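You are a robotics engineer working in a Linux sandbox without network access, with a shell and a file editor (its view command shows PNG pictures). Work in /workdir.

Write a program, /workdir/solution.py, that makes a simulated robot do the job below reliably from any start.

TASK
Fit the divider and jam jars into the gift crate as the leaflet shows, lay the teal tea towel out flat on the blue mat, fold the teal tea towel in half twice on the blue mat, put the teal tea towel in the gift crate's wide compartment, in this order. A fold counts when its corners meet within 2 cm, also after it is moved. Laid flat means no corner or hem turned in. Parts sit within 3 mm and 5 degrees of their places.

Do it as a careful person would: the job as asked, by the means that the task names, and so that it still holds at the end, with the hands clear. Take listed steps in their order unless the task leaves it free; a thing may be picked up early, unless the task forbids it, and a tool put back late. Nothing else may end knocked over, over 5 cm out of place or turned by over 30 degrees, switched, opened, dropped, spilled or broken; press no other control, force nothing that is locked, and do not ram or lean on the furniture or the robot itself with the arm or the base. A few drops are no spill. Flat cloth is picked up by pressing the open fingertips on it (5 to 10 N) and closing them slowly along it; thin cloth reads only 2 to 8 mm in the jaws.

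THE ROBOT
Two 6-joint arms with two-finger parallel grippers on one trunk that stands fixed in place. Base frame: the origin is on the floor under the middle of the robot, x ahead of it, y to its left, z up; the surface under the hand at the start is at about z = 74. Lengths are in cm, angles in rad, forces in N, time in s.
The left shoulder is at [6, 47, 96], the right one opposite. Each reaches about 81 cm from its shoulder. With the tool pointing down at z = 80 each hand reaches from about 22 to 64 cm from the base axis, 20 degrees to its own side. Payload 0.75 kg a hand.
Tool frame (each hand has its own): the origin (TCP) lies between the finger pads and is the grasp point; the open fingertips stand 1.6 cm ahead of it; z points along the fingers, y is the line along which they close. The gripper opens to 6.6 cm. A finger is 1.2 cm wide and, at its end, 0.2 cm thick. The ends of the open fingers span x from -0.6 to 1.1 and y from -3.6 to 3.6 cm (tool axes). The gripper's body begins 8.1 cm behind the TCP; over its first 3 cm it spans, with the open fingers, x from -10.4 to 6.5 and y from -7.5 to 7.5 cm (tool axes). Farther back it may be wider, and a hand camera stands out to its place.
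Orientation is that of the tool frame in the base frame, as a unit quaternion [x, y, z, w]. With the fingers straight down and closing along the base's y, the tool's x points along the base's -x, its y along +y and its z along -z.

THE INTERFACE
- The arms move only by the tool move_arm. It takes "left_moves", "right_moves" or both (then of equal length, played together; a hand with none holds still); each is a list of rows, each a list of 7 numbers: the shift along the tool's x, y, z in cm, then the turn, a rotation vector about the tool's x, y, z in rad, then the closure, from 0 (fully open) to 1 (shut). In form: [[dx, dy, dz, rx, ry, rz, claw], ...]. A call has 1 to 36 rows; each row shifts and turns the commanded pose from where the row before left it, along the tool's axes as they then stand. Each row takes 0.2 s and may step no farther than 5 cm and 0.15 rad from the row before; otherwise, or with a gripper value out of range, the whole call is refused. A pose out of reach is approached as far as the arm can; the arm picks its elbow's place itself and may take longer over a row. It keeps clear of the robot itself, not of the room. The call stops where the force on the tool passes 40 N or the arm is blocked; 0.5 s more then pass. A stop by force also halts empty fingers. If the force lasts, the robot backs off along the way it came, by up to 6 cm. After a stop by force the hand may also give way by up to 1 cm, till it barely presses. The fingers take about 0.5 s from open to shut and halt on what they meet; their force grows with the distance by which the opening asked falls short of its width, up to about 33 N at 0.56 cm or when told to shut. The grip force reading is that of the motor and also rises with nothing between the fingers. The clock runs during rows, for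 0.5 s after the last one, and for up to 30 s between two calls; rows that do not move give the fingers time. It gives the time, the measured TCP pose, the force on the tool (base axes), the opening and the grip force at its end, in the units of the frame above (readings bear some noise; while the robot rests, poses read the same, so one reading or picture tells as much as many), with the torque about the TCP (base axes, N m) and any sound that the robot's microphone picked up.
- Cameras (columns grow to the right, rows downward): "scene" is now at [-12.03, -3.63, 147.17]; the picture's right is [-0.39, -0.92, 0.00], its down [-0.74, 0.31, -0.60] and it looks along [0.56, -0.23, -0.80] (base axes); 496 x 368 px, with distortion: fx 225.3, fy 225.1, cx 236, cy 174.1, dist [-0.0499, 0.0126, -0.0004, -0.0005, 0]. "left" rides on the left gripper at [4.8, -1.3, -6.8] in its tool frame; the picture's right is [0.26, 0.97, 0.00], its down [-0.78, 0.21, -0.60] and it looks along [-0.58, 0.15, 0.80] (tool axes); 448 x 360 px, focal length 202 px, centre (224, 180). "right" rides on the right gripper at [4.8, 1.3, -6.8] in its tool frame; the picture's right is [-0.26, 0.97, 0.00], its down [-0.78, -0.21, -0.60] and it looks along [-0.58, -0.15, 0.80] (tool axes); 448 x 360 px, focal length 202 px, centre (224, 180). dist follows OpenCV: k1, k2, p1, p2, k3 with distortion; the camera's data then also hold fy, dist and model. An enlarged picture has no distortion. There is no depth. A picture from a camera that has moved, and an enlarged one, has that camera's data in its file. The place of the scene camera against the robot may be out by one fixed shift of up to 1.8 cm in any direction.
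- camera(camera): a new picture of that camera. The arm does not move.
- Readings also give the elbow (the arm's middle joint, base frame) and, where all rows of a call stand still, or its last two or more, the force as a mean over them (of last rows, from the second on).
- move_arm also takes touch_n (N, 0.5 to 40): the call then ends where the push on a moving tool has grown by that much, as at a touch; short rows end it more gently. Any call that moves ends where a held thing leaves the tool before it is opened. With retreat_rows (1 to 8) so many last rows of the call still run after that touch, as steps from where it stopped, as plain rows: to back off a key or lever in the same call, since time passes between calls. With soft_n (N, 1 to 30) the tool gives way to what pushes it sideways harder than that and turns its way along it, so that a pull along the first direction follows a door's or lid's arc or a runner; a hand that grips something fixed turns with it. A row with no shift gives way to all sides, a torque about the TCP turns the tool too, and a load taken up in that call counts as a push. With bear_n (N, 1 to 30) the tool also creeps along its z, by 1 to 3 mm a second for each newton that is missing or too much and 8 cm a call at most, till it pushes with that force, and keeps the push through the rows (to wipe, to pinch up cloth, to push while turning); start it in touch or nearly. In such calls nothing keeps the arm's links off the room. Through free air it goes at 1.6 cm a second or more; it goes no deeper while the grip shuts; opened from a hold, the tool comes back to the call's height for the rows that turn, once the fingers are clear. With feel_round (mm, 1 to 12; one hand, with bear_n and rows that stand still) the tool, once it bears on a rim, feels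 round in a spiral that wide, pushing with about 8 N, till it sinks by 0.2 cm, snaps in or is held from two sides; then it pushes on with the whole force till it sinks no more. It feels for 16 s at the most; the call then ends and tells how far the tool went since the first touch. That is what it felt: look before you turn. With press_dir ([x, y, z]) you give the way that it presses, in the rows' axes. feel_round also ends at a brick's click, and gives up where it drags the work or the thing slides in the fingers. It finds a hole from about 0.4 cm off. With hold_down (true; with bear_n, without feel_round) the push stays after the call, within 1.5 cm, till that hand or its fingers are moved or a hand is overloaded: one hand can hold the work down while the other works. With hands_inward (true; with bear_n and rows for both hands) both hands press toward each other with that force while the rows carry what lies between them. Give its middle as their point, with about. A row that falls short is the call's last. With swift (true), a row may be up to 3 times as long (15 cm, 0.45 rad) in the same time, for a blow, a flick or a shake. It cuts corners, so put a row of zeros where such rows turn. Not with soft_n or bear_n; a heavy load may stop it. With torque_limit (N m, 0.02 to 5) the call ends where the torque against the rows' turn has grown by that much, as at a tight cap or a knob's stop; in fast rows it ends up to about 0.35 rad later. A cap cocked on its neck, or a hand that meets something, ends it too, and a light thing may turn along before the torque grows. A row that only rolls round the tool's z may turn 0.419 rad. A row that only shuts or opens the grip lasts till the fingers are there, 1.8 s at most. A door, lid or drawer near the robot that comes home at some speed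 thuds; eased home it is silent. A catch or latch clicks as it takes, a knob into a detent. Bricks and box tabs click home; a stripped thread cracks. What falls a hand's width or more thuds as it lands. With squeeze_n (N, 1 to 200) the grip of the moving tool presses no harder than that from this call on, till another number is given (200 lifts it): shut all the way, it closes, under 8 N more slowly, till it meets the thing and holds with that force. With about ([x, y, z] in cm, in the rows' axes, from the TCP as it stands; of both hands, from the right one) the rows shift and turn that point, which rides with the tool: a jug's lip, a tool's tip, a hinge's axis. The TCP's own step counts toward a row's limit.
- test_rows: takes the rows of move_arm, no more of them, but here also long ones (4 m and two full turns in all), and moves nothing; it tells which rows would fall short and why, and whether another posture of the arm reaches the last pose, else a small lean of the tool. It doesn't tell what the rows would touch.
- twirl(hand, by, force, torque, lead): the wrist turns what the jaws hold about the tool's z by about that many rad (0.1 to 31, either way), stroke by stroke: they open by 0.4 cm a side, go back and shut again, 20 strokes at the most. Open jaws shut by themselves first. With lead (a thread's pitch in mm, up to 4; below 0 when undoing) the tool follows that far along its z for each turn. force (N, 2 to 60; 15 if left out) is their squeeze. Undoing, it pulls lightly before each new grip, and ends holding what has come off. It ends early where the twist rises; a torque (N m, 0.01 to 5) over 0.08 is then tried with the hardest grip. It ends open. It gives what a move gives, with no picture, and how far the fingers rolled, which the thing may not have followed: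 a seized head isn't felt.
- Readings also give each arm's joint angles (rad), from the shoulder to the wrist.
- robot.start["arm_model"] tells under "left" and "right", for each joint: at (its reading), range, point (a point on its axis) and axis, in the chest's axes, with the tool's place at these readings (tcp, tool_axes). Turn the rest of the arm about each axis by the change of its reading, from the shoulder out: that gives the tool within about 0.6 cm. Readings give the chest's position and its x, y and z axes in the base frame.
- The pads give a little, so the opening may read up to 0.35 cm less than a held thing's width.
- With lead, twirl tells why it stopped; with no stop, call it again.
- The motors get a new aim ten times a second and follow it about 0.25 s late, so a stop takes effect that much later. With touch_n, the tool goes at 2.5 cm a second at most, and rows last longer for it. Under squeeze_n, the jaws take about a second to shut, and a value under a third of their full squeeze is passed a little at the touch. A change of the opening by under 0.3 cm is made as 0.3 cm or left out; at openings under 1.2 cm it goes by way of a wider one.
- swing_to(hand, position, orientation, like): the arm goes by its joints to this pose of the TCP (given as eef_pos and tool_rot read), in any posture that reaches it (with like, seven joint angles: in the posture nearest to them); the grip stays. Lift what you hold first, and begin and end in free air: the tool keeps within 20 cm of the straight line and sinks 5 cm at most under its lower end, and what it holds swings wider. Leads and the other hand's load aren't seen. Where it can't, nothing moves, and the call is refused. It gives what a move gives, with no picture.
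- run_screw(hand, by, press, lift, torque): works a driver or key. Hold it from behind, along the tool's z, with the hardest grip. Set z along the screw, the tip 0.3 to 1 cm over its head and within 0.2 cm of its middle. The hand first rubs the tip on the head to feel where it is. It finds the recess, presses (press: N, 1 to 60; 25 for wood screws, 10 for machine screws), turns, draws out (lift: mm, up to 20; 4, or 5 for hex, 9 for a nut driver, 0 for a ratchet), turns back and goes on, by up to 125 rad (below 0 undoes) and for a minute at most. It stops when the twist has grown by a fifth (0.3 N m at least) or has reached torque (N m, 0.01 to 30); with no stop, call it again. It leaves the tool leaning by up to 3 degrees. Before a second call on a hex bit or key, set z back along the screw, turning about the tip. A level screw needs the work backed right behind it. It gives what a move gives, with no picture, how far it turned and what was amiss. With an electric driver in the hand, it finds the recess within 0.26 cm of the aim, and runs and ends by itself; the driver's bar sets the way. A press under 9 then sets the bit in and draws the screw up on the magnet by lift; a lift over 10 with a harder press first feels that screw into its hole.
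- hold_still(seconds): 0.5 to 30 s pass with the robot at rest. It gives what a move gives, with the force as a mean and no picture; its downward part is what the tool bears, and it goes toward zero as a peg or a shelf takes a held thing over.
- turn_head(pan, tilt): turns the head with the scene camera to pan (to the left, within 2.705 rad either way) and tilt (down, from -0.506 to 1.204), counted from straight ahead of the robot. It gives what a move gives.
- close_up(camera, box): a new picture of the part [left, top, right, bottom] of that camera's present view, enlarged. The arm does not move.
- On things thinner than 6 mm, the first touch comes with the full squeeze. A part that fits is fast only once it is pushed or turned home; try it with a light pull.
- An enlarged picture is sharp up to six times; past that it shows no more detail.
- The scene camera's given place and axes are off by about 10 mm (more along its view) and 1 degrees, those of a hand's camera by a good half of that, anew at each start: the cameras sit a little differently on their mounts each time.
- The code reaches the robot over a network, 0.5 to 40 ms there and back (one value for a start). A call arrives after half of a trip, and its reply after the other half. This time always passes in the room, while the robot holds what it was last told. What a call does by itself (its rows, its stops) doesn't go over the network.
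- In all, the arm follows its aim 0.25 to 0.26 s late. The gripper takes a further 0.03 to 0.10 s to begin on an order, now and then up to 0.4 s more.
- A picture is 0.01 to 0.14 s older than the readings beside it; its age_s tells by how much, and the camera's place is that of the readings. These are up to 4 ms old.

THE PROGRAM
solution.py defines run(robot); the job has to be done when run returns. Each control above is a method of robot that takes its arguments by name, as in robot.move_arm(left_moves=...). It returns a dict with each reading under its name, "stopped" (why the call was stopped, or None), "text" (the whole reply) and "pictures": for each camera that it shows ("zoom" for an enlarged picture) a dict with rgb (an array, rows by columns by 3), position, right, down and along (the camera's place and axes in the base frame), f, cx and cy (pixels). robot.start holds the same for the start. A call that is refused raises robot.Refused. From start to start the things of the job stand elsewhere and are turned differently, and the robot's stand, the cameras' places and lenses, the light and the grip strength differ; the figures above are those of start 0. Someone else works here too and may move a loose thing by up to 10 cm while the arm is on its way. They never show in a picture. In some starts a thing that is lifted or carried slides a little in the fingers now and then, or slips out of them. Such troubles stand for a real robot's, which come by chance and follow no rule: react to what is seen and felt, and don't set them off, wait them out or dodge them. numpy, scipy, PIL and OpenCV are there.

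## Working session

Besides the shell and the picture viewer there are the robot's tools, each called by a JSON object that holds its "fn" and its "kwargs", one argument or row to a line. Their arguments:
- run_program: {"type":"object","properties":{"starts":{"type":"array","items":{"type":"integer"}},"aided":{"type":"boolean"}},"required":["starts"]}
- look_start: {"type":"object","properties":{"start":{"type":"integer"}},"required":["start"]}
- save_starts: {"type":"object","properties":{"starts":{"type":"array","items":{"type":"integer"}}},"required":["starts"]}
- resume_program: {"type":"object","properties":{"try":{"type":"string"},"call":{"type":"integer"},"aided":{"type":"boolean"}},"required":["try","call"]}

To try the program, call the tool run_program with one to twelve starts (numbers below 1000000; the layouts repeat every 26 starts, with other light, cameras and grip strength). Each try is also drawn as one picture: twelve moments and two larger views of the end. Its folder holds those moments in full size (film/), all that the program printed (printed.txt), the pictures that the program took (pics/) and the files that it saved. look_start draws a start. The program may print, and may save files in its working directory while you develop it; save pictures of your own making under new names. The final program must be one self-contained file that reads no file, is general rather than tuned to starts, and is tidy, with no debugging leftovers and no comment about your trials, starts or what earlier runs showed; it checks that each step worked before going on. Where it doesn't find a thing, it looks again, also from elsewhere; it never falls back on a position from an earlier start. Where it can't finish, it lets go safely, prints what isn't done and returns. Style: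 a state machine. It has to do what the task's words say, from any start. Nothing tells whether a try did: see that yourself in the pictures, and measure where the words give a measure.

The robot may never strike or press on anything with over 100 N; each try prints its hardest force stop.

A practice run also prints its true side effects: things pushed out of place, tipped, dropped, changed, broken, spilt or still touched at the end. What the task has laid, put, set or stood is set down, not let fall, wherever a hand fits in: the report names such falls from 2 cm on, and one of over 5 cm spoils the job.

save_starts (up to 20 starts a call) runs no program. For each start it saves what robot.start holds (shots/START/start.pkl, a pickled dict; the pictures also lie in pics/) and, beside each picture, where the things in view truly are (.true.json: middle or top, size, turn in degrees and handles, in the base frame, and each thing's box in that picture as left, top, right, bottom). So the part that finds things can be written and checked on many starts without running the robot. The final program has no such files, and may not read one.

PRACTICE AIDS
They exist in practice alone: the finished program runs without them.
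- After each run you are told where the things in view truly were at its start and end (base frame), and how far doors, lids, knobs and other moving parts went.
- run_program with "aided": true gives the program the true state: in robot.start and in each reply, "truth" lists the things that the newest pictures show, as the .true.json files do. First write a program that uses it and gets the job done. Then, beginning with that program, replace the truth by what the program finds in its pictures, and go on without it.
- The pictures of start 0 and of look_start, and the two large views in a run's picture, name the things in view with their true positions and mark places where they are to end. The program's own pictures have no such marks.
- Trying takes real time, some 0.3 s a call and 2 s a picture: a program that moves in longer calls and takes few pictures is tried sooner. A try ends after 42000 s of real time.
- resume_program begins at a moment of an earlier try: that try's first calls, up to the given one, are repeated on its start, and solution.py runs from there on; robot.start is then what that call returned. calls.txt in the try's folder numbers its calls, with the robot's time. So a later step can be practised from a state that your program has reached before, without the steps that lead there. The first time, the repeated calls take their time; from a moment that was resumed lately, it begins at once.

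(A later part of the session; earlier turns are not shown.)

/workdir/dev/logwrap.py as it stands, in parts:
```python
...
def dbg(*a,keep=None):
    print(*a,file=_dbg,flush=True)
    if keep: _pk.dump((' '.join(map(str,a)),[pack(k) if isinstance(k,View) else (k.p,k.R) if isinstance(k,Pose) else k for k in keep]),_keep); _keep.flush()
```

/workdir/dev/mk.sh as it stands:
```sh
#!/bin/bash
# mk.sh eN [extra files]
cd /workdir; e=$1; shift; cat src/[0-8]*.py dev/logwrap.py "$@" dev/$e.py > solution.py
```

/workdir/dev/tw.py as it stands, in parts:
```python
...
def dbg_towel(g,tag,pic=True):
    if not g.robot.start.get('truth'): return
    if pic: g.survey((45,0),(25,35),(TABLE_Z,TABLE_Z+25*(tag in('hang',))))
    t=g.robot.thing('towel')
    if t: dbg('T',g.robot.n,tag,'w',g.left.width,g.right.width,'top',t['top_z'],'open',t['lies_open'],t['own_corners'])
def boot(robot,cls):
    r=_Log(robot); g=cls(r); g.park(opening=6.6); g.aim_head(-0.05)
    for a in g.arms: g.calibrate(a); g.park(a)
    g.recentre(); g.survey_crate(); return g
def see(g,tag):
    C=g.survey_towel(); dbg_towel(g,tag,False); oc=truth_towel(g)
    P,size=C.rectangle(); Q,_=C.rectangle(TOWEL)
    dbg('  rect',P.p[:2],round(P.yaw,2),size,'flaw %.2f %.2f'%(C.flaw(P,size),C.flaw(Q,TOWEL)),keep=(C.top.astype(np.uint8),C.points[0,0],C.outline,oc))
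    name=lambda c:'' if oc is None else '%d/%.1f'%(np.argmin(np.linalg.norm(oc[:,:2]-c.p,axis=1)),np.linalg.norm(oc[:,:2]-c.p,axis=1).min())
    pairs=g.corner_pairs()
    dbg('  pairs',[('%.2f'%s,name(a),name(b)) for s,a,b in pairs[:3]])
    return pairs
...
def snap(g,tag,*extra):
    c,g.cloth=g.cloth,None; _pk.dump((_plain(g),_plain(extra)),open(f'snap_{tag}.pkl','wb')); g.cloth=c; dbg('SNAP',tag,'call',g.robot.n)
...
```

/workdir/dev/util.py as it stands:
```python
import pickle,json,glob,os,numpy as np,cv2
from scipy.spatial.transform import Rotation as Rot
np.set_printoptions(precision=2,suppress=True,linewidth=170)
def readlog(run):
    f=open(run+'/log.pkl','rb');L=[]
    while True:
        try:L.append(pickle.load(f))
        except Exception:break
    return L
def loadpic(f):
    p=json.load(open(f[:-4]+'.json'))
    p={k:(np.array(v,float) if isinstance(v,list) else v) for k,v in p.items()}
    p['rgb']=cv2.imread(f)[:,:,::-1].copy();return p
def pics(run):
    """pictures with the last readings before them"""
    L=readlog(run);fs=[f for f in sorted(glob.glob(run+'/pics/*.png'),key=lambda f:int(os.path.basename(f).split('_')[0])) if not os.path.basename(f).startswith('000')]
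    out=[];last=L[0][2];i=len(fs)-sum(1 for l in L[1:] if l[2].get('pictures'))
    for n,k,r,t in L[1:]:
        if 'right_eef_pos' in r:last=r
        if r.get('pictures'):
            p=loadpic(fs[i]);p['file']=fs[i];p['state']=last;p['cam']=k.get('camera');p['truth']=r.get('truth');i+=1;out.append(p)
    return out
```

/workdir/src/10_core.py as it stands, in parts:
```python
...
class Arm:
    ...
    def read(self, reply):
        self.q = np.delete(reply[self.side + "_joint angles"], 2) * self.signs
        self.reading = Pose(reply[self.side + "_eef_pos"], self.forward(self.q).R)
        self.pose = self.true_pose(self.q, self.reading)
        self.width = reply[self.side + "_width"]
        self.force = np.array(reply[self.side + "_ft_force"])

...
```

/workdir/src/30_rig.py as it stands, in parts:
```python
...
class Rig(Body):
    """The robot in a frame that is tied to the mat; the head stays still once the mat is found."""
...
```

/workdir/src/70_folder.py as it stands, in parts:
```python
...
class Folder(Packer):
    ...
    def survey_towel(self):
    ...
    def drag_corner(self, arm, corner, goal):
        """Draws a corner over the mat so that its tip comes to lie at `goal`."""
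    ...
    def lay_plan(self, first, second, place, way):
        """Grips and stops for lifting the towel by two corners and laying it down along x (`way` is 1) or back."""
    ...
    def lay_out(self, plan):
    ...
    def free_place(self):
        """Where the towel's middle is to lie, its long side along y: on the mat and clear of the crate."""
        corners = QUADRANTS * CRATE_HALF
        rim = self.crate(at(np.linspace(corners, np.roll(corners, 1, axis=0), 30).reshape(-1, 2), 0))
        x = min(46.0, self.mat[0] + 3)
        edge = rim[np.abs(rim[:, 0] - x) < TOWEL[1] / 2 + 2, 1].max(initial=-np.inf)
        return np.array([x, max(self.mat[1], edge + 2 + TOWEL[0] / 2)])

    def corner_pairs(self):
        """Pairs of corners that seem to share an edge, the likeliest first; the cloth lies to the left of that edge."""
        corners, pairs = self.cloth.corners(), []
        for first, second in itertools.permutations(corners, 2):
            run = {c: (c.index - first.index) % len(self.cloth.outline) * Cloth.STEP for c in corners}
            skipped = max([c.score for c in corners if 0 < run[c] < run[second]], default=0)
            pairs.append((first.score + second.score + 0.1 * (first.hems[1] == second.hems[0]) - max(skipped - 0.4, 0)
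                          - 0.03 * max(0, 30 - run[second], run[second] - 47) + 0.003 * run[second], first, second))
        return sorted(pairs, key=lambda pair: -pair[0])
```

View /workdir/start0/pics/000_scene.png

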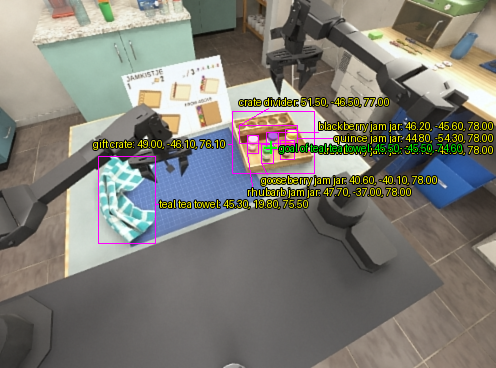

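```bash
cd /workdir && cat src/50_packer.py; cat dev/e51.py; cat dev/tv.py dev/hv.py dev/rp.py
```

```text
# ---------------------------------------------------------------- divider and jars

GRIP_DEPTH = 1.5
JAR_WIDTH, JAR_LIFT = 4.3, 8.0
DIVIDER_TILT = -0.15


def divider_pose(x, y, foot, tilt):
    """The divider's top face when the middle of its foot is at this height and this far from its place."""
    return Pose([SLOT_X + x, y, foot], rot_y(tilt)) @ Pose(DIVIDER[2] * UP)


class Packer(Rig):
    """Fits the parts into the crate with the right hand. Their poses (top faces) are kept in the crate's frame."""

    def __init__(self, robot):
        super().__init__(robot)
        self.plan = self.crate = self.divider = self.held = self.origin = None
        self.lids, self.divider_fitted = {}, False

    # -- looking

    def read_plan(self):
        self.park(self.right)
        for y in (-15, -40, 10, 35):
            self.plan = read_leaflet(self.survey(self.mat + [30, y], (5, 30), (TABLE_Z, TABLE_Z + 22)))
            if self.plan:
                return
        raise Retry("the leaflet could not be read")

    def survey_crate(self):
        self.park(self.right)
        outline = crate_outline(self.survey((48, -20), (28, 55)))
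        if outline is None:
            raise Retry("the crate is not in view")
        middle, yaw = outline
        yaws = yaw + np.arange(4) * np.pi / 2
        if self.crate:
            yaws = yaws[np.abs(wrap(yaws - self.crate.yaw)) < np.pi / 4]
        view = self.survey(middle, (22, 22), (TABLE_Z, TABLE_Z + LID_TOP))
        crate = fit_crate(view, middle, np.add.outer(yaws, np.linspace(-0.06, 0.06, 5)).ravel(), 1.6, 0.35)
        if crate is None:
            raise Retry("the crate could not be made out")
        lids = find_lids(view, crate)
        divider = crate @ self.divider if self.divider_fitted else find_divider(view, crate)
        self.crate, self.divider = crate, divider and crate.inv() @ divider
        self.lids = {colour: crate.inv() @ lid for colour, lid in lids.items()}
        if not self.sight_crate(view):
            self.crate = None
            raise Retry("the crate could not be made out")
        self.lids = {colour: self.crate.inv() @ lid for colour, lid in lids.items()}

    def sight_crate(self, view):
        """Corrects the crate's pose from a picture; one from the hand makes it right for the arm's present posture."""
        for lid in self.lids.values():
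            view.hide((self.crate @ lid)(JAR_BODY))
        if self.divider:
            view.hide((self.crate @ self.divider)(DIVIDER_BODY))
        crate = fit_crate(view, self.crate.p[:2], self.crate.yaw + np.array([-0.015, 0, 0.015]), 0.8, 0.6)
        dbg('crate', '%.2f' % fit_crate.share, crate and crate.p - self.crate.p, keep=fit_crate.share < 0.7 and (view, self.crate))  # DBG
        self.crate = crate or self.crate
        return crate is not None

    def place_of(self, colour):
        return Pose(at(POCKETS[self.plan.index(colour)], LID_TOP))

    def loose_jars(self):
        """The jars that are not in their pockets, the one nearest to the rack first; those not seen come last."""
        loose = [c for c in self.plan if c not in self.lids or dist(self.lids[c].p, self.place_of(c).p) > 0.8]
        return sorted(loose, key=lambda c: self.lids[c].p[0] if c in self.lids else np.inf)

    # -- holding

    def grasp_for(self, places, turns):
        """The tool's pose against a part's top face that best reaches it at all these places; the fingers close
        across the crate, turned from that by one of `turns`."""
        options = []
        for yaw, lean in itertools.product(np.add.outer([-np.pi / 2, np.pi / 2], turns).ravel(), np.arange(-0.4, 0.41, 0.05)):
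            R = pointing_down(yaw, lean * along(yaw))
            grasp = Pose(-GRIP_DEPTH * UP - FINGERTIP * R[:, 2], R)
            margin = min(self.right.margin(self.crate @ place @ grasp) for place in places)
            options.append((min(margin, 0.25) - 0.5 * abs(lean) - 0.1 * abs(np.cos(yaw)) + 0.01 * margin, margin, grasp))
        _, margin, grasp = max(options, key=lambda option: option[0] - 10 * (option[1] < 0.02))
        if margin < 0.02:
            raise Retry("a part is out of reach")
        return grasp

    def approach(self, pose, opening):
        self.go(self.right, pose.raised(12), pose.raised(4), opening=opening)
        return self.look(self.right)

    def take(self, part, grasp, width):
        """Grips the part whose top face is at this pose."""
        arm = self.right
        stopped = self.go(arm, (part @ grasp).raised(1.2), step=1.2) or self.go(arm, part @ grasp, step=0.6)
        if not stopped:
            self.grip([arm], 0)
        dbg('take', arm.width, arm.pose.p - arm.goal.p, stopped)  # DBG
        if stopped or abs(arm.width - width) > 0.35:
            self.let_go(width + 1.2)
            raise Retry("the grip missed")
        self.held, self.origin = arm.pose.inv() @ part, self.crate.inv() @ part

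    @property
    def carried(self):
        """The held part's pose in the crate's frame."""
        return self.crate.inv() @ self.right.pose @ self.held

    def check_hold(self):
        if self.right.width < 0.5:
            dbg('SLIP', self.carried.p)  # DBG
            self.held = None
            raise Retry("a part slipped out of the fingers")

    def carry(self, *places, **options):
        """Takes the held part through these poses."""
        self.go(self.right, *(self.crate @ place @ self.held.inv() for place in places), **options)
        self.check_hold()

    def lift(self, top):
        self.carry(Pose(at(self.carried.p, top), self.carried.R), step=1.2)

    def sweep(self, place, way):
        """Slides the held part to this pose, pushing on along `way` for as long as friction holds it back."""
        for extra in (0.3, 0.6, 0.9, 1.2):
            self.carry(place.shifted(np.multiply(way, extra)), step=0.15, free=False)
            if (self.carried.p - place.p) @ way > -0.05:
                break
        dbg('sweep', extra, self.carried([0, 0, -4.8]) - [SLOT_X, 0, 0])  # DBG

    def seat(self, force, lowest):
        """Presses the held part down for as long as it sinks, or to about `lowest`; gives its top's height."""
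        for _ in range(8):
            before = self.carried.p[2]
            self.press(self.right, force, np.zeros((8, 3)), [0] * 8)
            self.check_hold()
            if self.carried.p[2] > before - 0.1 or self.carried.p[2] < lowest:
                break
        return self.carried.p[2]

    def ease_off(self, height):
        self.jump(self.right, self.right.pose.raised(height))

    def let_go(self, opening):
        self.grip([self.right], opening, count=3, wait=1)
        self.held = None
        self.ease_off(0.8)
        self.go(self.right, self.right.pose.raised(6), step=1.5)

    def put_back(self):
        """Sets the held part down where it was taken from; the divider goes in askew, to clear the walls."""
        place = self.origin.nudged([0, 0, 0.2 * (self.right.width < 2), 0, 0, 0])
        self.lift(place.p[2] + JAR_LIFT)
        self.carry(place.raised(JAR_LIFT), place.raised(1), step=1.5)
        self.seat(4, place.p[2] - 0.2)
        self.let_go(self.right.width + 1.2)

    # -- the divider

    def insert_divider(self, side):
        """Lands the divider on the nearer posts, slides one end to its wall so that the other clears the rim,
        and sweeps the low edge across until it catches in both slots."""
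        self.lift(DIVIDER_TOP + 6.4)
        self.carry(divider_pose(0.75, -0.15 * side, 6.5, DIVIDER_TILT), step=1.0)
        self.divider = self.carried
        self.sight_crate(self.look(self.right))
        self.carry(divider_pose(0.75, -0.15 * side, 4.7, DIVIDER_TILT), step=0.4)
        posts = self.seat(5, DIVIDER_TOP + 2) - DIVIDER[2]
        dbg('landed', self.carried([0, 0, -4.8]) - [SLOT_X, 0, 0])  # DBG
        self.ease_off(0.2)
        self.sweep(divider_pose(0.7, 0.2 * side, posts - 0.4, DIVIDER_TILT), [0, side, 0])
        posts = min(posts, self.carried.p[2] - DIVIDER[2])
        self.carry(divider_pose(0.6, 0, posts - 0.4, DIVIDER_TILT), step=0.15, free=False)
        self.sweep(divider_pose(-0.25, 0, posts - 0.6, DIVIDER_TILT), [-1, 0, 0])
        self.carry(divider_pose(-0.4, 0, posts - 1.0, 0), divider_pose(-0.15, 0, posts - 1.4, 0), step=0.15, free=False)
        seated = self.seat(5, DIVIDER_TOP - 0.3) < DIVIDER_TOP + 0.7
        dbg('seated', seated, self.carried.p)  # DBG
        if not seated:
            self.ease_off(0.5)
        return seated

    def fit_divider(self):
        grasp = self.grasp_for([self.divider, divider_pose(0, 0, CRATE_FLOOR, 0), divider_pose(0, 0, 7, DIVIDER_TILT)], [0.0])
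        view = self.approach(self.crate @ self.divider @ grasp, 3.2)
        if not shows_divider(view, self.crate @ self.divider) or not self.sight_crate(view):
            raise Retry("the divider is not where it was")
        self.take(self.crate @ self.divider, grasp, DIVIDER[0] - 0.1)
        self.held = Pose(self.held.p * [1, 0, 1], grasp.R.T)
        if not any(self.insert_divider(side) for side in (1, -1) * 2):
            raise Retry("the divider does not go into its slots")
        self.let_go(2.6)

    # -- the jars

    def sight_jar(self, colour):
        """Looks where the jar sits in the fingers and where the crate is."""
        view = self.look(self.right)
        lid = fit_lid(view, colour, self.right.pose @ self.held, 0.6, 0.15)
        dbg('held', lid and (self.right.pose.inv() @ lid).p, '%.2f' % fit_lid.share, keep=lid is None and (view, self.crate))  # DBG
        if lid is None:
            raise Retry("the jar does not show in the fingers")
        self.held = self.right.pose.inv() @ lid
        view.hide(lid(JAR_BODY))
        return self.sight_crate(view)

    def insert_jar(self, colour, aim):
        """Lowers the jar onto its pocket and presses lightly; if it stays on the rim it is lifted again."""
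        self.carry(aim.raised(3.6), step=1.0)
        self.sight_jar(colour)
        self.carry(aim.raised(2.8), step=0.4)
        self.carry(aim.raised(1.7), step=0.3, free=False)
        dbg('over', self.carried([0, 0, -6.8]) - at(self.place_of(colour).p, 0.6))  # DBG
        seated = self.seat(3, LID_TOP) < LID_TOP + 0.6
        if not seated:
            self.ease_off(0.6)
            self.lift(LID_TOP + 4.4)
        dbg('jar', seated)  # DBG
        return seated

    def fit_jar(self, colour):
        place, lid = self.place_of(colour), self.lids.pop(colour)
        grasp = self.grasp_for([pose.raised(h) for pose in (lid, place) for h in (0, JAR_LIFT)], np.linspace(-0.6, 0.6, 5))
        lid = fit_lid(self.approach(self.crate @ lid @ grasp, 5.8), colour, self.crate @ lid, 0.9, 0.1)
        if lid is None:
            raise Retry(f"the {colour} jar is not where it was")
        self.take(lid, grasp, JAR_WIDTH)
        self.lift(LID_TOP + JAR_LIFT)
        self.carry(place.raised(JAR_LIFT), step=2.5)
        self.sight_jar(colour)
        offsets = [(0, 0), (0, 0), (0.14, 0), (-0.14, 0), (0, 0.14), (0, -0.14)]
        if not any(self.insert_jar(colour, place.shifted(at(offset, 0))) for offset in offsets):
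            raise Retry(f"the {colour} jar does not go into its pocket")
        self.lids[colour] = place
        self.let_go(5.3)
def run(robot):
    r=_Log(robot); g=Packer(r); g.park(opening=6.6); g.aim_head(-0.05)
    for a in g.arms: g.calibrate(a); g.park(a)
    g.recentre(); g.read_plan(); dbg(g.plan)
    for k in range(8):
        try:
            g.survey_crate(); dbg('SURVEY',r.n,g.divider and (g.divider.p,g.divider.yaw),{c:l.p[:2] for c,l in g.lids.items()})
            if not g.divider_fitted:
                if not g.divider: print('no divider'); break
                g.divider_fitted=abs(g.divider.p[0]-SLOT_X)<.4 and abs(g.divider.yaw)<.03
            if not g.divider_fitted: g.fit_divider(); continue
            todo=g.loose_jars()
            if not todo: print('DONE',r.n); break
            if todo[0] not in g.lids: print('missing',todo); break
            for c in todo:
                if c in g.lids: dbg(c); g.fit_jar(c)
        except Retry as e:
            print('RETRY',r.n,e); dbg('RETRY',r.n,e)
            if g.held: g.put_back()
"""tv.py RUNPREFIX [cols] [scale]: plan views kept by see()"""
exec(open('/workdir/dev/rp.py').read())
ims=[]
for run in sorted(glob.glob('/workdir/runs/%s_*'%sys.argv[1]),key=lambda r:int(r.split('start')[1].split('_')[0])):
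    for tag,k in kept(run):
        if 'rect' not in tag: continue
        top,p0,out,oc=k; px=lambda p:((np.array(p)[...,:2]-p0)/.15)[...,::-1]
        im=dots(top,px(out),(255,0,0),0)
        if oc is not None:
            for c,col in zip(oc,((255,0,0),(255,255,0),(0,255,0),(255,0,255))): im=dots(im,px(c),col,2)
        im=np.ascontiguousarray(im[::-1,::-1]); cv2.putText(im,run.split('start')[1],(3,14),0,.5,(0,0,0),2); ims.append(im)
if len(sys.argv)>4: ims=eval('ims[%s]'%sys.argv[4])
sheet(ims,int(sys.argv[2]) if len(sys.argv)>2 else 4,float(sys.argv[3]) if len(sys.argv)>3 else .8)
"""hv.py RUNPREFIX [cols] [scale] [slice]: pictures kept by dbg_hand"""
exec(open('/workdir/dev/rp.py').read())
ims=[]
for run in sorted(glob.glob('/workdir/runs/%s*'%sys.argv[1])):
    row=[]
    for tag,k in kept(run):
        if 'hand' not in tag: continue
        im=np.ascontiguousarray(np.hstack(k)); cv2.putText(im,run.split('start')[1]+' %d'%len(row)+tag[6:],(3,14),0,.5,(0,0,255),2); row.append(im)
    ims+=eval('row[%s]'%sys.argv[4]) if len(sys.argv)>4 else row
sheet(ims,int(sys.argv[2]) if len(sys.argv)>2 else 3,float(sys.argv[3]) if len(sys.argv)>3 else .7)
"""Offline helpers: load the sources, replay a logged run."""
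import glob,os,pickle,json,sys,numpy as np,cv2
sys.path.insert(0,'/workdir/dev')
from util import readlog,loadpic
for _f in sorted(glob.glob('/workdir/src/[0-8]*.py')): exec(compile(open(_f).read(),_f,'exec'))
np.set_printoptions(precision=2,suppress=True,linewidth=170)
class End(Exception): pass
class Replay:
    class Refused(Exception): pass
    def __init__(s,run):
        s.L=readlog(run); s.start=s.L[0][2]; s.n=0
        fs=[f for f in sorted(glob.glob(run+'/pics/*.png'),key=lambda f:int(os.path.basename(f).split('_')[0])) if not os.path.basename(f).startswith('000')]
        ns=[n for n,l in enumerate(s.L) if n and l[2].get('pictures')]; s.files=dict(zip(ns,fs[len(fs)-len(ns):]))
    def __getattr__(s,name):
        def f(**k):
            s.n+=1
            if s.n>=len(s.L) or s.L[s.n][0]!=name: raise End(s.n,name)
            r=dict(s.L[s.n][2]); s.truth=r.get('truth')
            if r.get('pictures'): r['pictures']={c:dict(p,rgb=cv2.imread(s.files[s.n])[:,:,::-1].copy()) for c,p in r['pictures'].items()}
            return r
        return f
def data(run):
    D=pickle.load(open(run+'/data.pkl','rb'))
    for k,v in D.items():
        if isinstance(v,dict) and 'rgb' in v: D[k]=View(v)
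    D['hand']=[View(v) for v in D.get('hand',[])]
    return D
def sheet(ims,cols,scale=1.,out='/workdir/tmp/m.png'):
    ims=[np.clip(np.asarray(i,np.float32),0,255).astype(np.uint8) for i in ims]; ims=[np.dstack([i]*3) if i.ndim==2 else i for i in ims]
    ims=[cv2.resize(i,None,fx=scale,fy=scale,interpolation=cv2.INTER_AREA if scale<1 else cv2.INTER_CUBIC) for i in ims]
    h=max(i.shape[0] for i in ims)+2; w=max(i.shape[1] for i in ims)+2; M=np.zeros((-(-len(ims)//cols)*h,cols*w,3),np.uint8)
    for k,i in enumerate(ims): r,c=divmod(k,cols); M[r*h:r*h+i.shape[0],c*w:c*w+i.shape[1]]=i
    cv2.imwrite(out,M[:,:,::-1])
def dots(im,px,col=(255,0,0),r=1):
    im=np.ascontiguousarray(im,np.float32).copy()
    for u in np.reshape(px,(-1,2)): cv2.circle(im,tuple(np.clip(u,-999,9999).round().astype(int).tolist()),r,col,-1)
    return im

def dbg(*a,keep=None): print(*a)
def kept(run):
    f=open(run+'/keep.pkl','rb'); out=[]
    while 1:
        try: tag,items=pickle.load(f)
        except EOFError: return out
        def un(k):
            if isinstance(k,dict) and 'rgb' in k: v=View(k); v.clear=k['clear'].astype(np.float32); return v
            return Pose(*k) if isinstance(k,tuple) and len(k)==2 and np.shape(k[1])==(3,3) else k
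        out.append((tag,[un(k) for k in items]))
```

```bash
cd /workdir && python3 - <<'E'
import re
p='dev/tw.py'; s=open(p).read()
s=s.replace("keep=(C.top.astype(np.uint8),C.points[0,0],C.outline,oc))","keep=(C.top.astype(np.uint8),C.points[0,0],C.outline,oc)); dbg('  view',keep=(_last[0],g.mat,C.points[[0,-1],[0,-1]],oc))")
s+='''
_last=[None]; _sv=Rig.survey
def _survey(s,*a,**k):
    v=_sv(s,*a,**k); _last[0]=v; return v
Rig.survey=_survey
'''
s=s.replace("C=g.survey_towel(); dbg_towel(g,tag,False)","C=g.survey_towel(); dbg_towel(g,tag,False); snap(g,'see%d'%g.robot.n)")
open(p,'w').write(s)
p='src/70_folder.py'; s=open(p).read()
s=s.replace("- 0.03 * max(0, 30 - run[second], run[second] - 47) + 0.003 * run[second], first, second))","- 0.03 * max(0, 30 - run[second], run[second] - 49) - 0.012 * max(0, 42 - run[second]), first, second))")
open(p,'w').write(s)
E
cat > dev/e52.py <<'E'
def run(robot):
    g=boot(robot,Folder)
    try:
        for k in range(3):
            _,a,b=see(g,'look')[0]
            plan=g.lay_plan(a,b,g.free_place(),1); dbg('place',g.free_place(),plan and [round(p[0].cost,2) for p in plan])
            if plan and (plan[0][0].cost<.35 or k): break
            g.drag_corner(g.left,a,np.array([31.,-2]))
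        g.lay_out(plan)
        see(g,'flat')
    except Retry as e: print('RETRY',e); dbg('RETRY',e)
E
bash dev/mk.sh e52 dev/tw.py; df -h /workdir | tail -1; du -sh runs
```

```text
/dev/vda        252G  3.1G   79G   4% /
1.5G	runs
```

{"fn": "run_program", "kwargs": {
  "starts": [1,3,4,5,6,7,8,10],
  "aided": true
}}

```text
start 1: the program ran to its end; ended at 148 s after 96 calls; force stops 0; side effects: none; picture: runs/095_start1/film.png
truly, at the start (base frame, cm): crate divider middle [37.8, -46.5, 77.0], turned -14.0 degrees; strawberry jam jar middle [50.3, -44.9, 78.0], turned -14.0 degrees; quince jam jar middle [45.0, -39.2, 78.0], turned -14.0 degrees; gooseberry jam jar middle [48.2, -53.7, 78.0], turned -14.0 degrees; rhubarb jam jar middle [40.8, -56.3, 78.0], turned -14.0 degrees; blackberry jam jar middle [42.9, -47.8, 78.0], turned -14.0 degrees; teal tea towel middle [44.0, 20.8, 75.5], its own corners [[54.7, 6.0, 74.1], [65.0, 19.7, 74.1], [24.6, 19.6, 74.1], [32.3, 9.9, 74.1]], 37% lying open; blue mat top [45.0, -7.0, 74.0], turned -90.0 degrees; gift crate's wide compartment top [43.7, -47.9, 74.6], turned -14.0 degrees; gift crate middle [40.2, -47.1, 76.1], turned -14.0 degrees
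truly, at the end (base frame, cm): crate divider middle [37.8, -46.5, 77.0], turned -14.0 degrees; strawberry jam jar middle [50.3, -44.9, 78.0], turned -14.0 degrees; quince jam jar middle [45.0, -39.2, 78.0], turned -14.0 degrees; gooseberry jam jar middle [48.2, -53.7, 78.0], turned -14.0 degrees; rhubarb jam jar middle [40.8, -56.3, 78.0], turned -14.0 degrees; blackberry jam jar middle [42.9, -47.8, 78.0], turned -14.0 degrees; teal tea towel middle [46.7, -5.9, 74.1], its own corners [[62.5, 15.7, 74.1], [31.5, 17.6, 74.1], [29.8, -27.6, 74.1], [62.7, -28.6, 74.2]], 98% lying open; blue mat top [45.0, -7.0, 74.0], turned -90.0 degrees; gift crate's wide compartment top [43.7, -47.9, 74.6], turned -14.0 degrees; gift crate middle [40.2, -47.1, 76.1], turned -14.0 degrees

start 3: the program ran to its end; ended at 151 s after 96 calls; force stops 0; side effects: none; picture: runs/095_start3/film.png
truly, at the start (base frame, cm): crate divider middle [41.2, -50.1, 77.0], turned 91.0 degrees; strawberry jam jar middle [36.6, -38.4, 78.0], turned 91.0 degrees; quince jam jar middle [32.4, -44.9, 78.0], turned 91.0 degrees; gooseberry jam jar middle [45.6, -38.2, 78.0], turned 91.0 degrees; rhubarb jam jar middle [50.0, -44.7, 78.0], turned 91.0 degrees; blackberry jam jar middle [41.2, -44.8, 78.0], turned 91.0 degrees; teal tea towel middle [44.6, 17.2, 75.5], its own corners [[54.7, 1.9, 74.1], [65.5, 15.2, 74.1], [25.1, 16.7, 74.1], [33.4, 6.8, 74.1]], 37% lying open; blue mat top [45.0, -7.0, 74.0], turned -90.0 degrees; gift crate middle [41.2, -47.6, 76.1], turned 91.0 degrees; jam gift leaflet middle [75.8, -32.7, 87.3], turned -92.0 degrees
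truly, at the end (base frame, cm): crate divider middle [41.2, -50.1, 77.0], turned 91.0 degrees; strawberry jam jar middle [36.6, -38.4, 78.0], turned 91.0 degrees; quince jam jar middle [32.4, -44.9, 78.0], turned 91.0 degrees; gooseberry jam jar middle [45.6, -38.2, 78.0], turned 91.0 degrees; rhubarb jam jar middle [50.0, -44.7, 78.0], turned 91.0 degrees; blackberry jam jar middle [41.2, -44.8, 78.0], turned 91.0 degrees; teal tea towel middle [46.3, -7.0, 74.1], its own corners [[62.8, 15.4, 74.1], [31.0, 16.2, 74.1], [29.5, -29.1, 74.1], [62.6, -29.8, 74.1]], 99% lying open; blue mat top [45.0, -7.0, 74.0], turned -90.0 degrees; gift crate's wide compartment top [41.1, -44.0, 74.6], turned 91.0 degrees; gift crate middle [41.2, -47.6, 76.1], turned 91.0 degrees

start 4: the program ran to its end; ended at 156 s after 97 calls; force stops 0; side effects: none; picture: runs/095_start4/film.png
truly, at the start (base frame, cm): crate divider middle [43.0, -48.0, 77.0], turned -90.0 degrees; strawberry jam jar middle [47.5, -59.8, 78.0], turned -90.0 degrees; quince jam jar middle [51.8, -53.3, 78.0], turned -90.0 degrees; gooseberry jam jar middle [38.5, -59.8, 78.0], turned -90.0 degrees; rhubarb jam jar middle [34.2, -53.3, 78.0], turned -90.0 degrees; blackberry jam jar middle [43.0, -53.3, 78.0], turned -90.0 degrees; teal tea towel middle [46.3, 22.7, 75.5], its own corners [[56.2, 7.4, 74.1], [67.2, 20.7, 74.1], [26.8, 22.4, 74.1], [35.0, 12.3, 74.1]], 37% lying open; blue mat top [45.0, -7.0, 74.0], turned -90.0 degrees; gift crate's wide compartment top [43.0, -54.1, 74.6], turned -90.0 degrees; gift crate middle [43.0, -50.5, 76.1], turned -90.0 degrees
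truly, at the end (base frame, cm): crate divider middle [43.0, -48.0, 77.0], turned -90.0 degrees; strawberry jam jar middle [47.5, -59.8, 78.0], turned -90.0 degrees; quince jam jar middle [51.8, -53.3, 78.0], turned -90.0 degrees; gooseberry jam jar middle [38.5, -59.8, 78.0], turned -90.0 degrees; rhubarb jam jar middle [34.2, -53.3, 78.0], turned -90.0 degrees; blackberry jam jar middle [43.0, -53.3, 78.0], turned -90.0 degrees; teal tea towel middle [45.1, -7.5, 74.1], its own corners [[61.1, 14.5, 74.1], [29.1, 15.4, 74.1], [28.9, -29.7, 74.1], [61.9, -29.5, 74.1]], 96% lying open; blue mat top [45.0, -7.0, 74.0], turned -90.0 degrees; gift crate's wide compartment top [43.0, -54.1, 74.6], turned -90.0 degrees; gift crate middle [43.0, -50.5, 76.1], turned -90.0 degrees

start 5: the program ran to its end; ended at 122 s after 76 calls; force stops 0; side effects: jc towel is still touched; picture: runs/095_start5/film.png
truly, at the start (base frame, cm): crate divider middle [48.3, -49.6, 77.0], turned -99.0 degrees; strawberry jam jar middle [50.9, -62.0, 78.0], turned -99.0 degrees; quince jam jar middle [56.1, -56.3, 78.0], turned -99.0 degrees; gooseberry jam jar middle [42.0, -60.6, 78.0], turned -99.0 degrees; rhubarb jam jar middle [38.8, -53.5, 78.0], turned -99.0 degrees; blackberry jam jar middle [47.5, -54.9, 78.0], turned -99.0 degrees; teal tea towel middle [44.6, 22.6, 75.5], its own corners [[52.3, 6.1, 74.1], [65.0, 17.6, 74.1], [25.3, 25.0, 74.1], [32.0, 13.9, 74.1]], 37% lying open; blue mat top [45.0, -7.0, 74.0], turned -90.0 degrees; gift crate's wide compartment top [47.3, -55.6, 74.6], turned -99.0 degrees; gift crate middle [47.9, -52.1, 76.1], turned -99.0 degrees
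truly, at the end (base frame, cm): crate divider middle [48.3, -49.6, 77.0], turned -99.0 degrees; strawberry jam jar middle [50.9, -62.0, 78.0], turned -99.0 degrees; quince jam jar middle [56.1, -56.3, 78.0], turned -99.0 degrees; gooseberry jam jar middle [42.0, -60.6, 78.0], turned -99.0 degrees; rhubarb jam jar middle [38.8, -53.5, 78.0], turned -99.0 degrees; blackberry jam jar middle [47.5, -54.9, 78.0], turned -99.0 degrees; teal tea towel middle [43.7, 17.3, 74.9], its own corners [[56.4, 5.9, 74.7], [64.3, 18.4, 74.1], [22.5, 27.4, 74.1], [29.3, 1.2, 74.1]], 55% lying open; blue mat top [45.0, -7.0, 74.0], turned -90.0 degrees
RETRY the towel is not in the fingers

start 6: the program ran to its end; ended at 121 s after 76 calls; force stops 0; side effects: jc towel is still touched; picture: runs/095_start6/film.png
truly, at the start (base frame, cm): crate divider middle [43.1, -50.1, 77.0], turned 58.0 degrees; strawberry jam jar middle [45.6, -37.7, 78.0], turned 58.0 degrees; quince jam jar middle [38.5, -40.9, 78.0], turned 58.0 degrees; gooseberry jam jar middle [53.2, -42.6, 78.0], turned 58.0 degrees; rhubarb jam jar middle [53.3, -50.4, 78.0], turned 58.0 degrees; blackberry jam jar middle [45.9, -45.6, 78.0], turned 58.0 degrees; teal tea towel middle [46.9, 21.2, 75.5], its own corners [[56.6, 5.7, 74.1], [67.7, 18.8, 74.1], [27.4, 21.1, 74.1], [35.4, 11.0, 74.1]], 37% lying open; blue mat top [45.0, -7.0, 74.0], turned -90.0 degrees; gift crate's wide compartment top [46.3, -45.0, 74.6], turned 58.0 degrees; gift crate middle [44.4, -48.0, 76.1], turned 58.0 degrees
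truly, at the end (base frame, cm): crate divider middle [43.1, -50.1, 77.0], turned 58.0 degrees; strawberry jam jar middle [45.6, -37.7, 78.0], turned 58.0 degrees; quince jam jar middle [38.5, -40.9, 78.0], turned 58.0 degrees; gooseberry jam jar middle [53.2, -42.6, 78.0], turned 58.0 degrees; rhubarb jam jar middle [53.3, -50.4, 78.0], turned 58.0 degrees; blackberry jam jar middle [45.9, -45.6, 78.0], turned 58.0 degrees; teal tea towel middle [46.1, 16.9, 75.0], its own corners [[60.0, 4.5, 74.2], [67.2, 19.3, 74.1], [26.0, 21.1, 74.1], [29.5, 1.7, 74.1]], 55% lying open; blue mat top [45.0, -7.0, 74.0], turned -90.0 degrees; jam gift leaflet middle [79.8, -8.6, 87.3], turned -94.0 degrees
RETRY the towel is not in the fingers

start 7: the program ran to its end; ended at 122 s after 76 calls; force stops 0; side effects: jc towel is still touched; picture: runs/095_start7/film.png
truly, at the start (base frame, cm): crate divider middle [53.8, -39.8, 77.0], turned -86.0 degrees; strawberry jam jar middle [59.1, -51.3, 78.0], turned -86.0 degrees; quince jam jar middle [63.0, -44.5, 78.0], turned -86.0 degrees; gooseberry jam jar middle [50.2, -51.9, 78.0], turned -86.0 degrees; rhubarb jam jar middle [45.4, -45.7, 78.0], turned -86.0 degrees; blackberry jam jar middle [54.2, -45.1, 78.0], turned -86.0 degrees; teal tea towel middle [40.3, 27.7, 75.4], its own corners [[51.6, 13.1, 74.1], [61.3, 27.3, 74.1], [20.9, 25.6, 74.1], [29.0, 16.1, 74.1]], 37% lying open; blue mat top [45.0, 3.0, 74.0], turned -90.0 degrees; gift crate's wide compartment top [54.2, -45.9, 74.6], turned -86.0 degrees; gift crate middle [54.0, -42.3, 76.1], turned -86.0 degrees
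truly, at the end (base frame, cm): crate divider middle [53.8, -39.8, 77.0], turned -86.0 degrees; strawberry jam jar middle [59.1, -51.3, 78.0], turned -86.0 degrees; quince jam jar middle [63.0, -44.5, 78.0], turned -86.0 degrees; gooseberry jam jar middle [50.2, -51.9, 78.0], turned -86.0 degrees; rhubarb jam jar middle [45.4, -45.7, 78.0], turned -86.0 degrees; blackberry jam jar middle [54.2, -45.1, 78.0], turned -86.0 degrees; teal tea towel middle [40.0, 20.4, 74.8], its own corners [[57.0, 12.9, 74.1], [59.4, 28.4, 74.1], [16.0, 26.4, 73.8], [29.5, 0.6, 74.1]], 61% lying open; blue mat top [45.0, 3.0, 74.0], turned -90.0 degrees; jam gift leaflet middle [82.2, -11.8, 87.3], turned -87.0 degrees
RETRY the towel is not in the fingers

start 8: the program ran to its end; ended at 156 s after 97 calls; force stops 0; side effects: none; picture: runs/095_start8/film.png
truly, at the start (base frame, cm): crate divider middle [49.7, -43.9, 77.0], turned -175.0 degrees; strawberry jam jar middle [38.3, -49.3, 78.0], turned -175.0 degrees; quince jam jar middle [45.1, -53.1, 78.0], turned -175.0 degrees; gooseberry jam jar middle [37.6, -40.4, 78.0], turned -175.0 degrees; rhubarb jam jar middle [43.7, -35.6, 78.0], turned -175.0 degrees; blackberry jam jar middle [44.4, -44.3, 78.0], turned -175.0 degrees; teal tea towel middle [45.0, 18.0, 75.5], its own corners [[56.9, 4.2, 74.1], [66.0, 18.7, 74.1], [25.8, 15.1, 74.1], [35.2, 6.3, 74.1]], 37% lying open; blue mat top [45.0, -7.0, 74.0], turned -90.0 degrees; gift crate middle [47.2, -44.1, 76.1], turned -175.0 degrees
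truly, at the end (base frame, cm): crate divider middle [49.7, -43.9, 77.0], turned -175.0 degrees; strawberry jam jar middle [38.3, -49.3, 78.0], turned -175.0 degrees; quince jam jar middle [45.1, -53.1, 78.0], turned -175.0 degrees; gooseberry jam jar middle [37.6, -40.4, 78.0], turned -175.0 degrees; rhubarb jam jar middle [43.7, -35.6, 78.0], turned -175.0 degrees; blackberry jam jar middle [44.4, -44.3, 78.0], turned -175.0 degrees; teal tea towel middle [46.2, -5.5, 74.2], its own corners [[61.9, 17.2, 74.1], [29.3, 16.4, 74.1], [31.2, -28.6, 74.1], [63.7, -25.5, 74.2]], 90% lying open; blue mat top [45.0, -7.0, 74.0], turned -90.0 degrees; gift crate's wide compartment top [43.6, -44.4, 74.6], turned -175.0 degrees; gift crate middle [47.2, -44.1, 76.1], turned -175.0 degrees

start 10: the program ran to its end; ended at 110 s after 70 calls; force stops 0; side effects: none; picture: runs/095_start10/film.png
truly, at the start (base frame, cm): crate divider middle [47.2, -48.4, 77.0], turned 140.0 degrees; strawberry jam jar middle [35.3, -44.3, 78.0], turned 140.0 degrees; quince jam jar middle [37.5, -51.7, 78.0], turned 140.0 degrees; gooseberry jam jar middle [41.1, -37.4, 78.0], turned 140.0 degrees; rhubarb jam jar middle [48.8, -38.3, 78.0], turned 140.0 degrees; blackberry jam jar middle [43.2, -45.0, 78.0], turned 140.0 degrees; teal tea towel middle [44.0, 22.9, 75.5], its own corners [[47.5, 5.0, 74.1], [62.6, 13.2, 74.1], [25.8, 29.9, 74.1], [29.7, 17.5, 74.1]], 37% lying open; blue mat top [45.0, -7.0, 74.0], turned -90.0 degrees; gift crate's wide compartment top [42.6, -44.5, 74.6], turned 140.0 degrees; gift crate middle [45.3, -46.8, 76.1], turned 140.0 degrees
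truly, at the end (base frame, cm): crate divider middle [47.2, -48.4, 77.0], turned 140.0 degrees; strawberry jam jar middle [35.3, -44.3, 78.0], turned 140.0 degrees; quince jam jar middle [37.5, -51.7, 78.0], turned 140.0 degrees; gooseberry jam jar middle [41.1, -37.4, 78.0], turned 140.0 degrees; rhubarb jam jar middle [48.8, -38.3, 78.0], turned 140.0 degrees; blackberry jam jar middle [43.2, -45.0, 78.0], turned 140.0 degrees; teal tea towel middle [43.0, 16.5, 74.8], its own corners [[48.4, 3.9, 74.1], [62.2, 13.8, 74.1], [23.5, 28.7, 74.1], [30.6, -2.1, 74.1]], 54% lying open; blue mat top [45.0, -7.0, 74.0], turned -90.0 degrees; gift crate's wide compartment top [42.6, -44.5, 74.6], turned 140.0 degrees; gift crate middle [45.3, -46.8, 76.1], turned 140.0 degrees
RETRY the towel is not in the fingers
```

```bash
cd /workdir && for s in 5 6 7 10 8; do echo == $s; grep -v -e '^cal' -e SNAP -e view -e hand -e '^crate' runs/095_start$s/dbg.txt | cut -c1-170; done; python3 dev/tv.py 095 7 .55
```

```text
== 5
T 48 look w 6.59 6.59 top 79.3 open 0.37 [[52.3, 6.1, 74.1], [65.0, 17.6, 74.1], [25.3, 25.0, 74.1], [32.0, 13.9, 74.1]]
  rect [45.32 21.85] 3.04 [38.85 16.24] flaw 6.68 24.23
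  pairs [('1.34', '3/0.4', '0/0.5'), ('1.06', '2/0.9', '0/0.5'), ('0.87', '0/0.5', '1/3.3')]
place [46.   -7.02] None
pinch left 0.25 [ 0.3  -0.99  0.25] lean 0.01
T 64 look w 4.54 6.59 top 78.6 open 0.58 [[54.7, 4.6, 74.1], [64.4, 18.3, 74.1], [22.6, 27.3, 74.1], [31.2, -2.4, 74.1]]
  rect [43.86 17.39] 0.07 [40.89 23.62] flaw 6.89 15.86
  pairs [('1.53', '3/0.3', '0/0.3'), ('1.34', '2/0.3', '3/0.3'), ('1.09', '1/3.2', '2/0.3')]
place [46.   -7.02] [np.float64(0.23), np.float64(0.57)]
pinch right 0.25 [ 0.79 -0.29  0.45] lean 0.10
pinch left 0.0 [ 0.13 -1.25  0.39] lean 0.36
RETRY the towel is not in the fingers
== 6
T 48 look w 6.6 6.6 top 79.3 open 0.37 [[56.6, 5.7, 74.1], [67.7, 18.8, 74.1], [27.4, 21.1, 74.1], [35.4, 11.0, 74.1]]
  rect [47.67 20.3 ] -3.1 [39.15 15.47] flaw 7.06 23.65
  pairs [('1.33', '3/0.6', '0/0.5'), ('1.09', '2/0.6', '0/0.5'), ('0.89', '1/3.0', '2/0.6')]
place [46.   -3.46] [np.float64(0.73), np.float64(0.52)]
pinch left 0.23 [ 0.41 -0.91  0.12] lean 0.01
T 64 look w 4.46 6.6 top 78.8 open 0.56 [[59.2, 4.2, 74.1], [67.2, 19.3, 74.1], [26.0, 21.1, 74.1], [31.0, -2.1, 74.1]]
  rect [45.83 16.64] 0.29 [41.77 24.47] flaw 8.19 14.71
  pairs [('1.62', '3/0.5', '0/0.5'), ('1.12', '0/0.5', '1/3.1'), ('0.96', '1/3.1', '2/0.7')]
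place [46.   -3.46] [np.float64(0.34), np.float64(0.64)]
pinch right 0.23 [ 0.68 -0.28  0.32] lean 0.16
pinch left 0.0 [ 0.76 -1.27  0.21] lean 0.48
RETRY the towel is not in the fingers
== 7
T 48 look w 6.6 6.6 top 79.1 open 0.37 [[51.6, 13.1, 74.1], [61.3, 27.3, 74.1], [20.9, 25.6, 74.1], [29.0, 16.1, 74.1]]
  rect [42.26 26.58] -3.14 [38.12 16.43] flaw 8.13 31.25
  pairs [('1.42', '3/0.4', '0/0.3'), ('0.92', '1/3.5', '3/0.4'), ('0.89', '2/4.3', '0/0.3')]
place [46.    3.15] None
pinch left 0.24 [ 0.26 -0.91  0.18] lean 0.01
T 64 look w 4.51 6.6 top 78.6 open 0.63 [[55.9, 11.5, 74.1], [59.5, 28.4, 74.1], [16.0, 26.4, 73.8], [31.2, -2.4, 74.1]]
  rect [42.12 17.36] 0.05 [37.43 30.16] flaw 13.46 16.89
  pairs [('1.61', '3/0.3', '0/0.4'), ('1.45', '2/7.3', '3/0.3'), ('1.43', '1/3.7', '2/7.3')]
place [46.    3.15] [np.float64(0.28), np.float64(0.21)]
pinch right 0.2 [ 0.5  -0.36  0.17] lean 0.12
pinch left 0.0 [ 0.7  -1.17  0.12] lean 0.12
RETRY the towel is not in the fingers
== 10
T 48 look w 6.6 6.6 top 79.3 open 0.37 [[47.5, 5.0, 74.1], [62.6, 13.2, 74.1], [25.8, 29.9, 74.1], [29.7, 17.5, 74.1]]
  rect [44.53 22.04] 2.77 [38.89 17.11] flaw 6.63 31.41
  pairs [('1.36', '3/0.4', '0/0.3'), ('1.20', '2/1.1', '0/0.3'), ('0.96', '1/3.1', '2/1.1')]
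place [46. -2.] None
pinch left 0.24 [ 0.16 -0.77  0.14] lean 0.01
T 64 look w 4.5 6.6 top 78.6 open 0.55 [[48.4, 3.9, 74.1], [62.3, 13.7, 74.1], [22.6, 28.5, 74.1], [31.1, -2.7, 74.1]]
  rect [42.   17.58] 0.36 [39.8  25.88] flaw 12.65 24.85
  pairs [('1.55', '2/0.3', '3/0.5'), ('1.45', '3/0.5', '0/0.4'), ('1.39', '1/3.1', '2/0.3')]
place [46. -2.] None
pinch left 0.0 [-0.39  0.23  0.16] lean 0.01
RETRY the towel is not in the fingers
== 8
T 48 look w 6.6 6.6 top 79.4 open 0.37 [[56.9, 4.2, 74.1], [66.0, 18.7, 74.1], [25.8, 15.1, 74.1], [35.2, 6.3, 74.1]]
  rect [46.95 16.95] 3.14 [38.28 17.34] flaw 8.63 29.59
  pairs [('1.36', '3/0.4', '0/0.4'), ('1.13', '0/0.4', '1/14.1'), ('1.11', '2/0.5', '0/0.4')]
place [46.   -3.88] [np.float64(0.55), np.float64(0.57)]
pinch left 0.26 [ 0.32 -0.73  0.16] lean 0.01
T 64 look w 4.47 6.6 top 78.9 open 0.52 [[58.3, 3.5, 74.1], [65.9, 18.8, 74.1], [25.5, 16.2, 74.1], [30.1, -2.7, 74.1]]
  rect [45.5  14.29] 0.3 [41.03 20.68] flaw 5.91 16.45
  pairs [('1.48', '3/0.5', '0/0.5'), ('1.46', '1/3.5', '2/2.8'), ('1.18', '2/2.8', '0/0.5')]
place [46.   -3.88] [np.float64(0.34), np.float64(0.69)]
pinch right 0.23 [ 0.5  -0.41  0.15] lean 0.08
pinch left 0.21 [-0.13 -1.5   0.19] lean 0.42
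T 79 hang w 0.21 0.23 top 109.6 open 0.11 [[27.8, 16.7, 106.1], [26.5, 16.3, 79.7], [27.5, -27.7, 80.6], [27.4, -26.7, 105.6]]
T 82 laid w 0.21 0.23 top 77.1 open 0.85 [[58.2, 15.6, 74.1], [29.1, 16.3, 74.1], [30.2, -28.7, 74.1], [58.3, -26.9, 74.1]]
T 97 flat w 4.47 4.5 top 76.4 open 0.9 [[61.9, 17.2, 74.1], [29.3, 16.4, 74.1], [31.2, -28.6, 74.1], [63.7, -25.5, 74.2]]
  rect [45.45 -5.33] 1.6 [44.94 31.03] flaw 2.38 2.50
  pairs [('1.70', '1/0.4', '2/0.6'), ('1.56', '0/0.8', '1/0.4'), ('1.34', '2/0.6', '3/0.5')]
```

View /workdir/tmp/m.png

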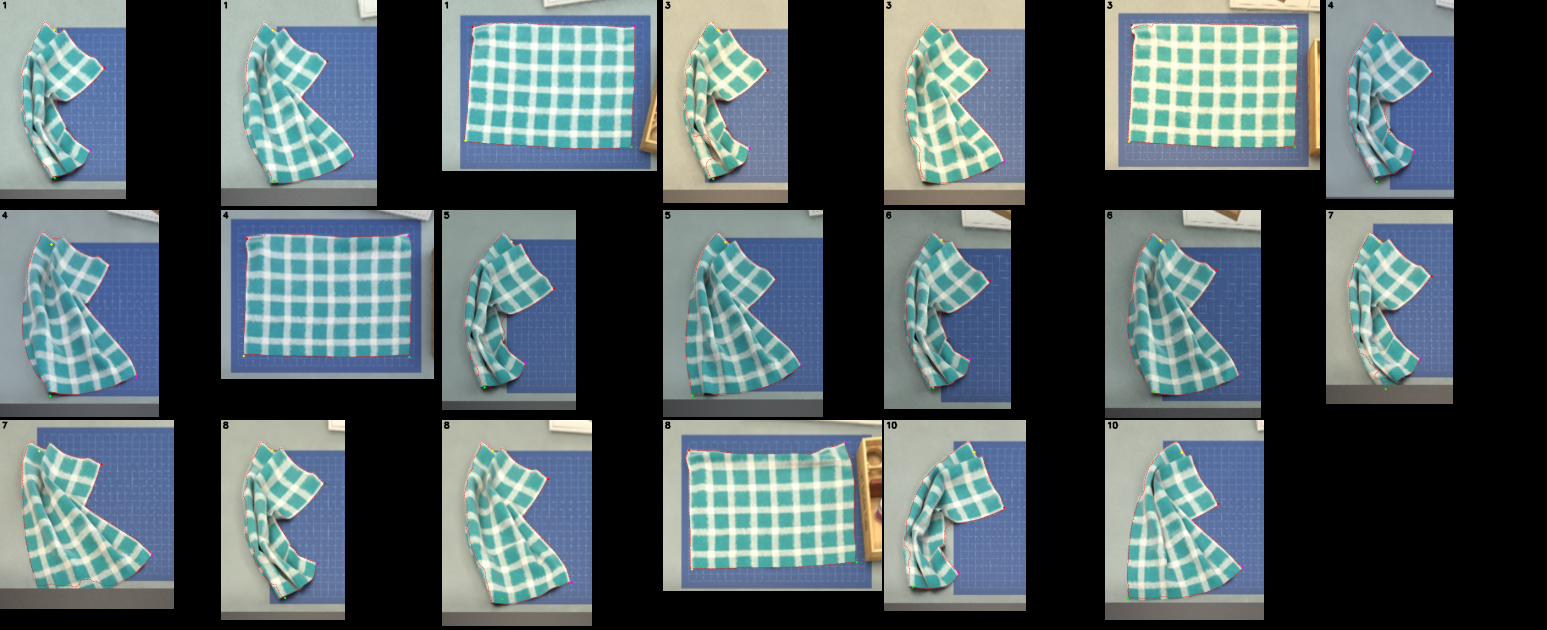

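```bash
cd /workdir && python3 dev/hv.py 095_start[15678] 2 1 4:5
```

```text
(no output)
```

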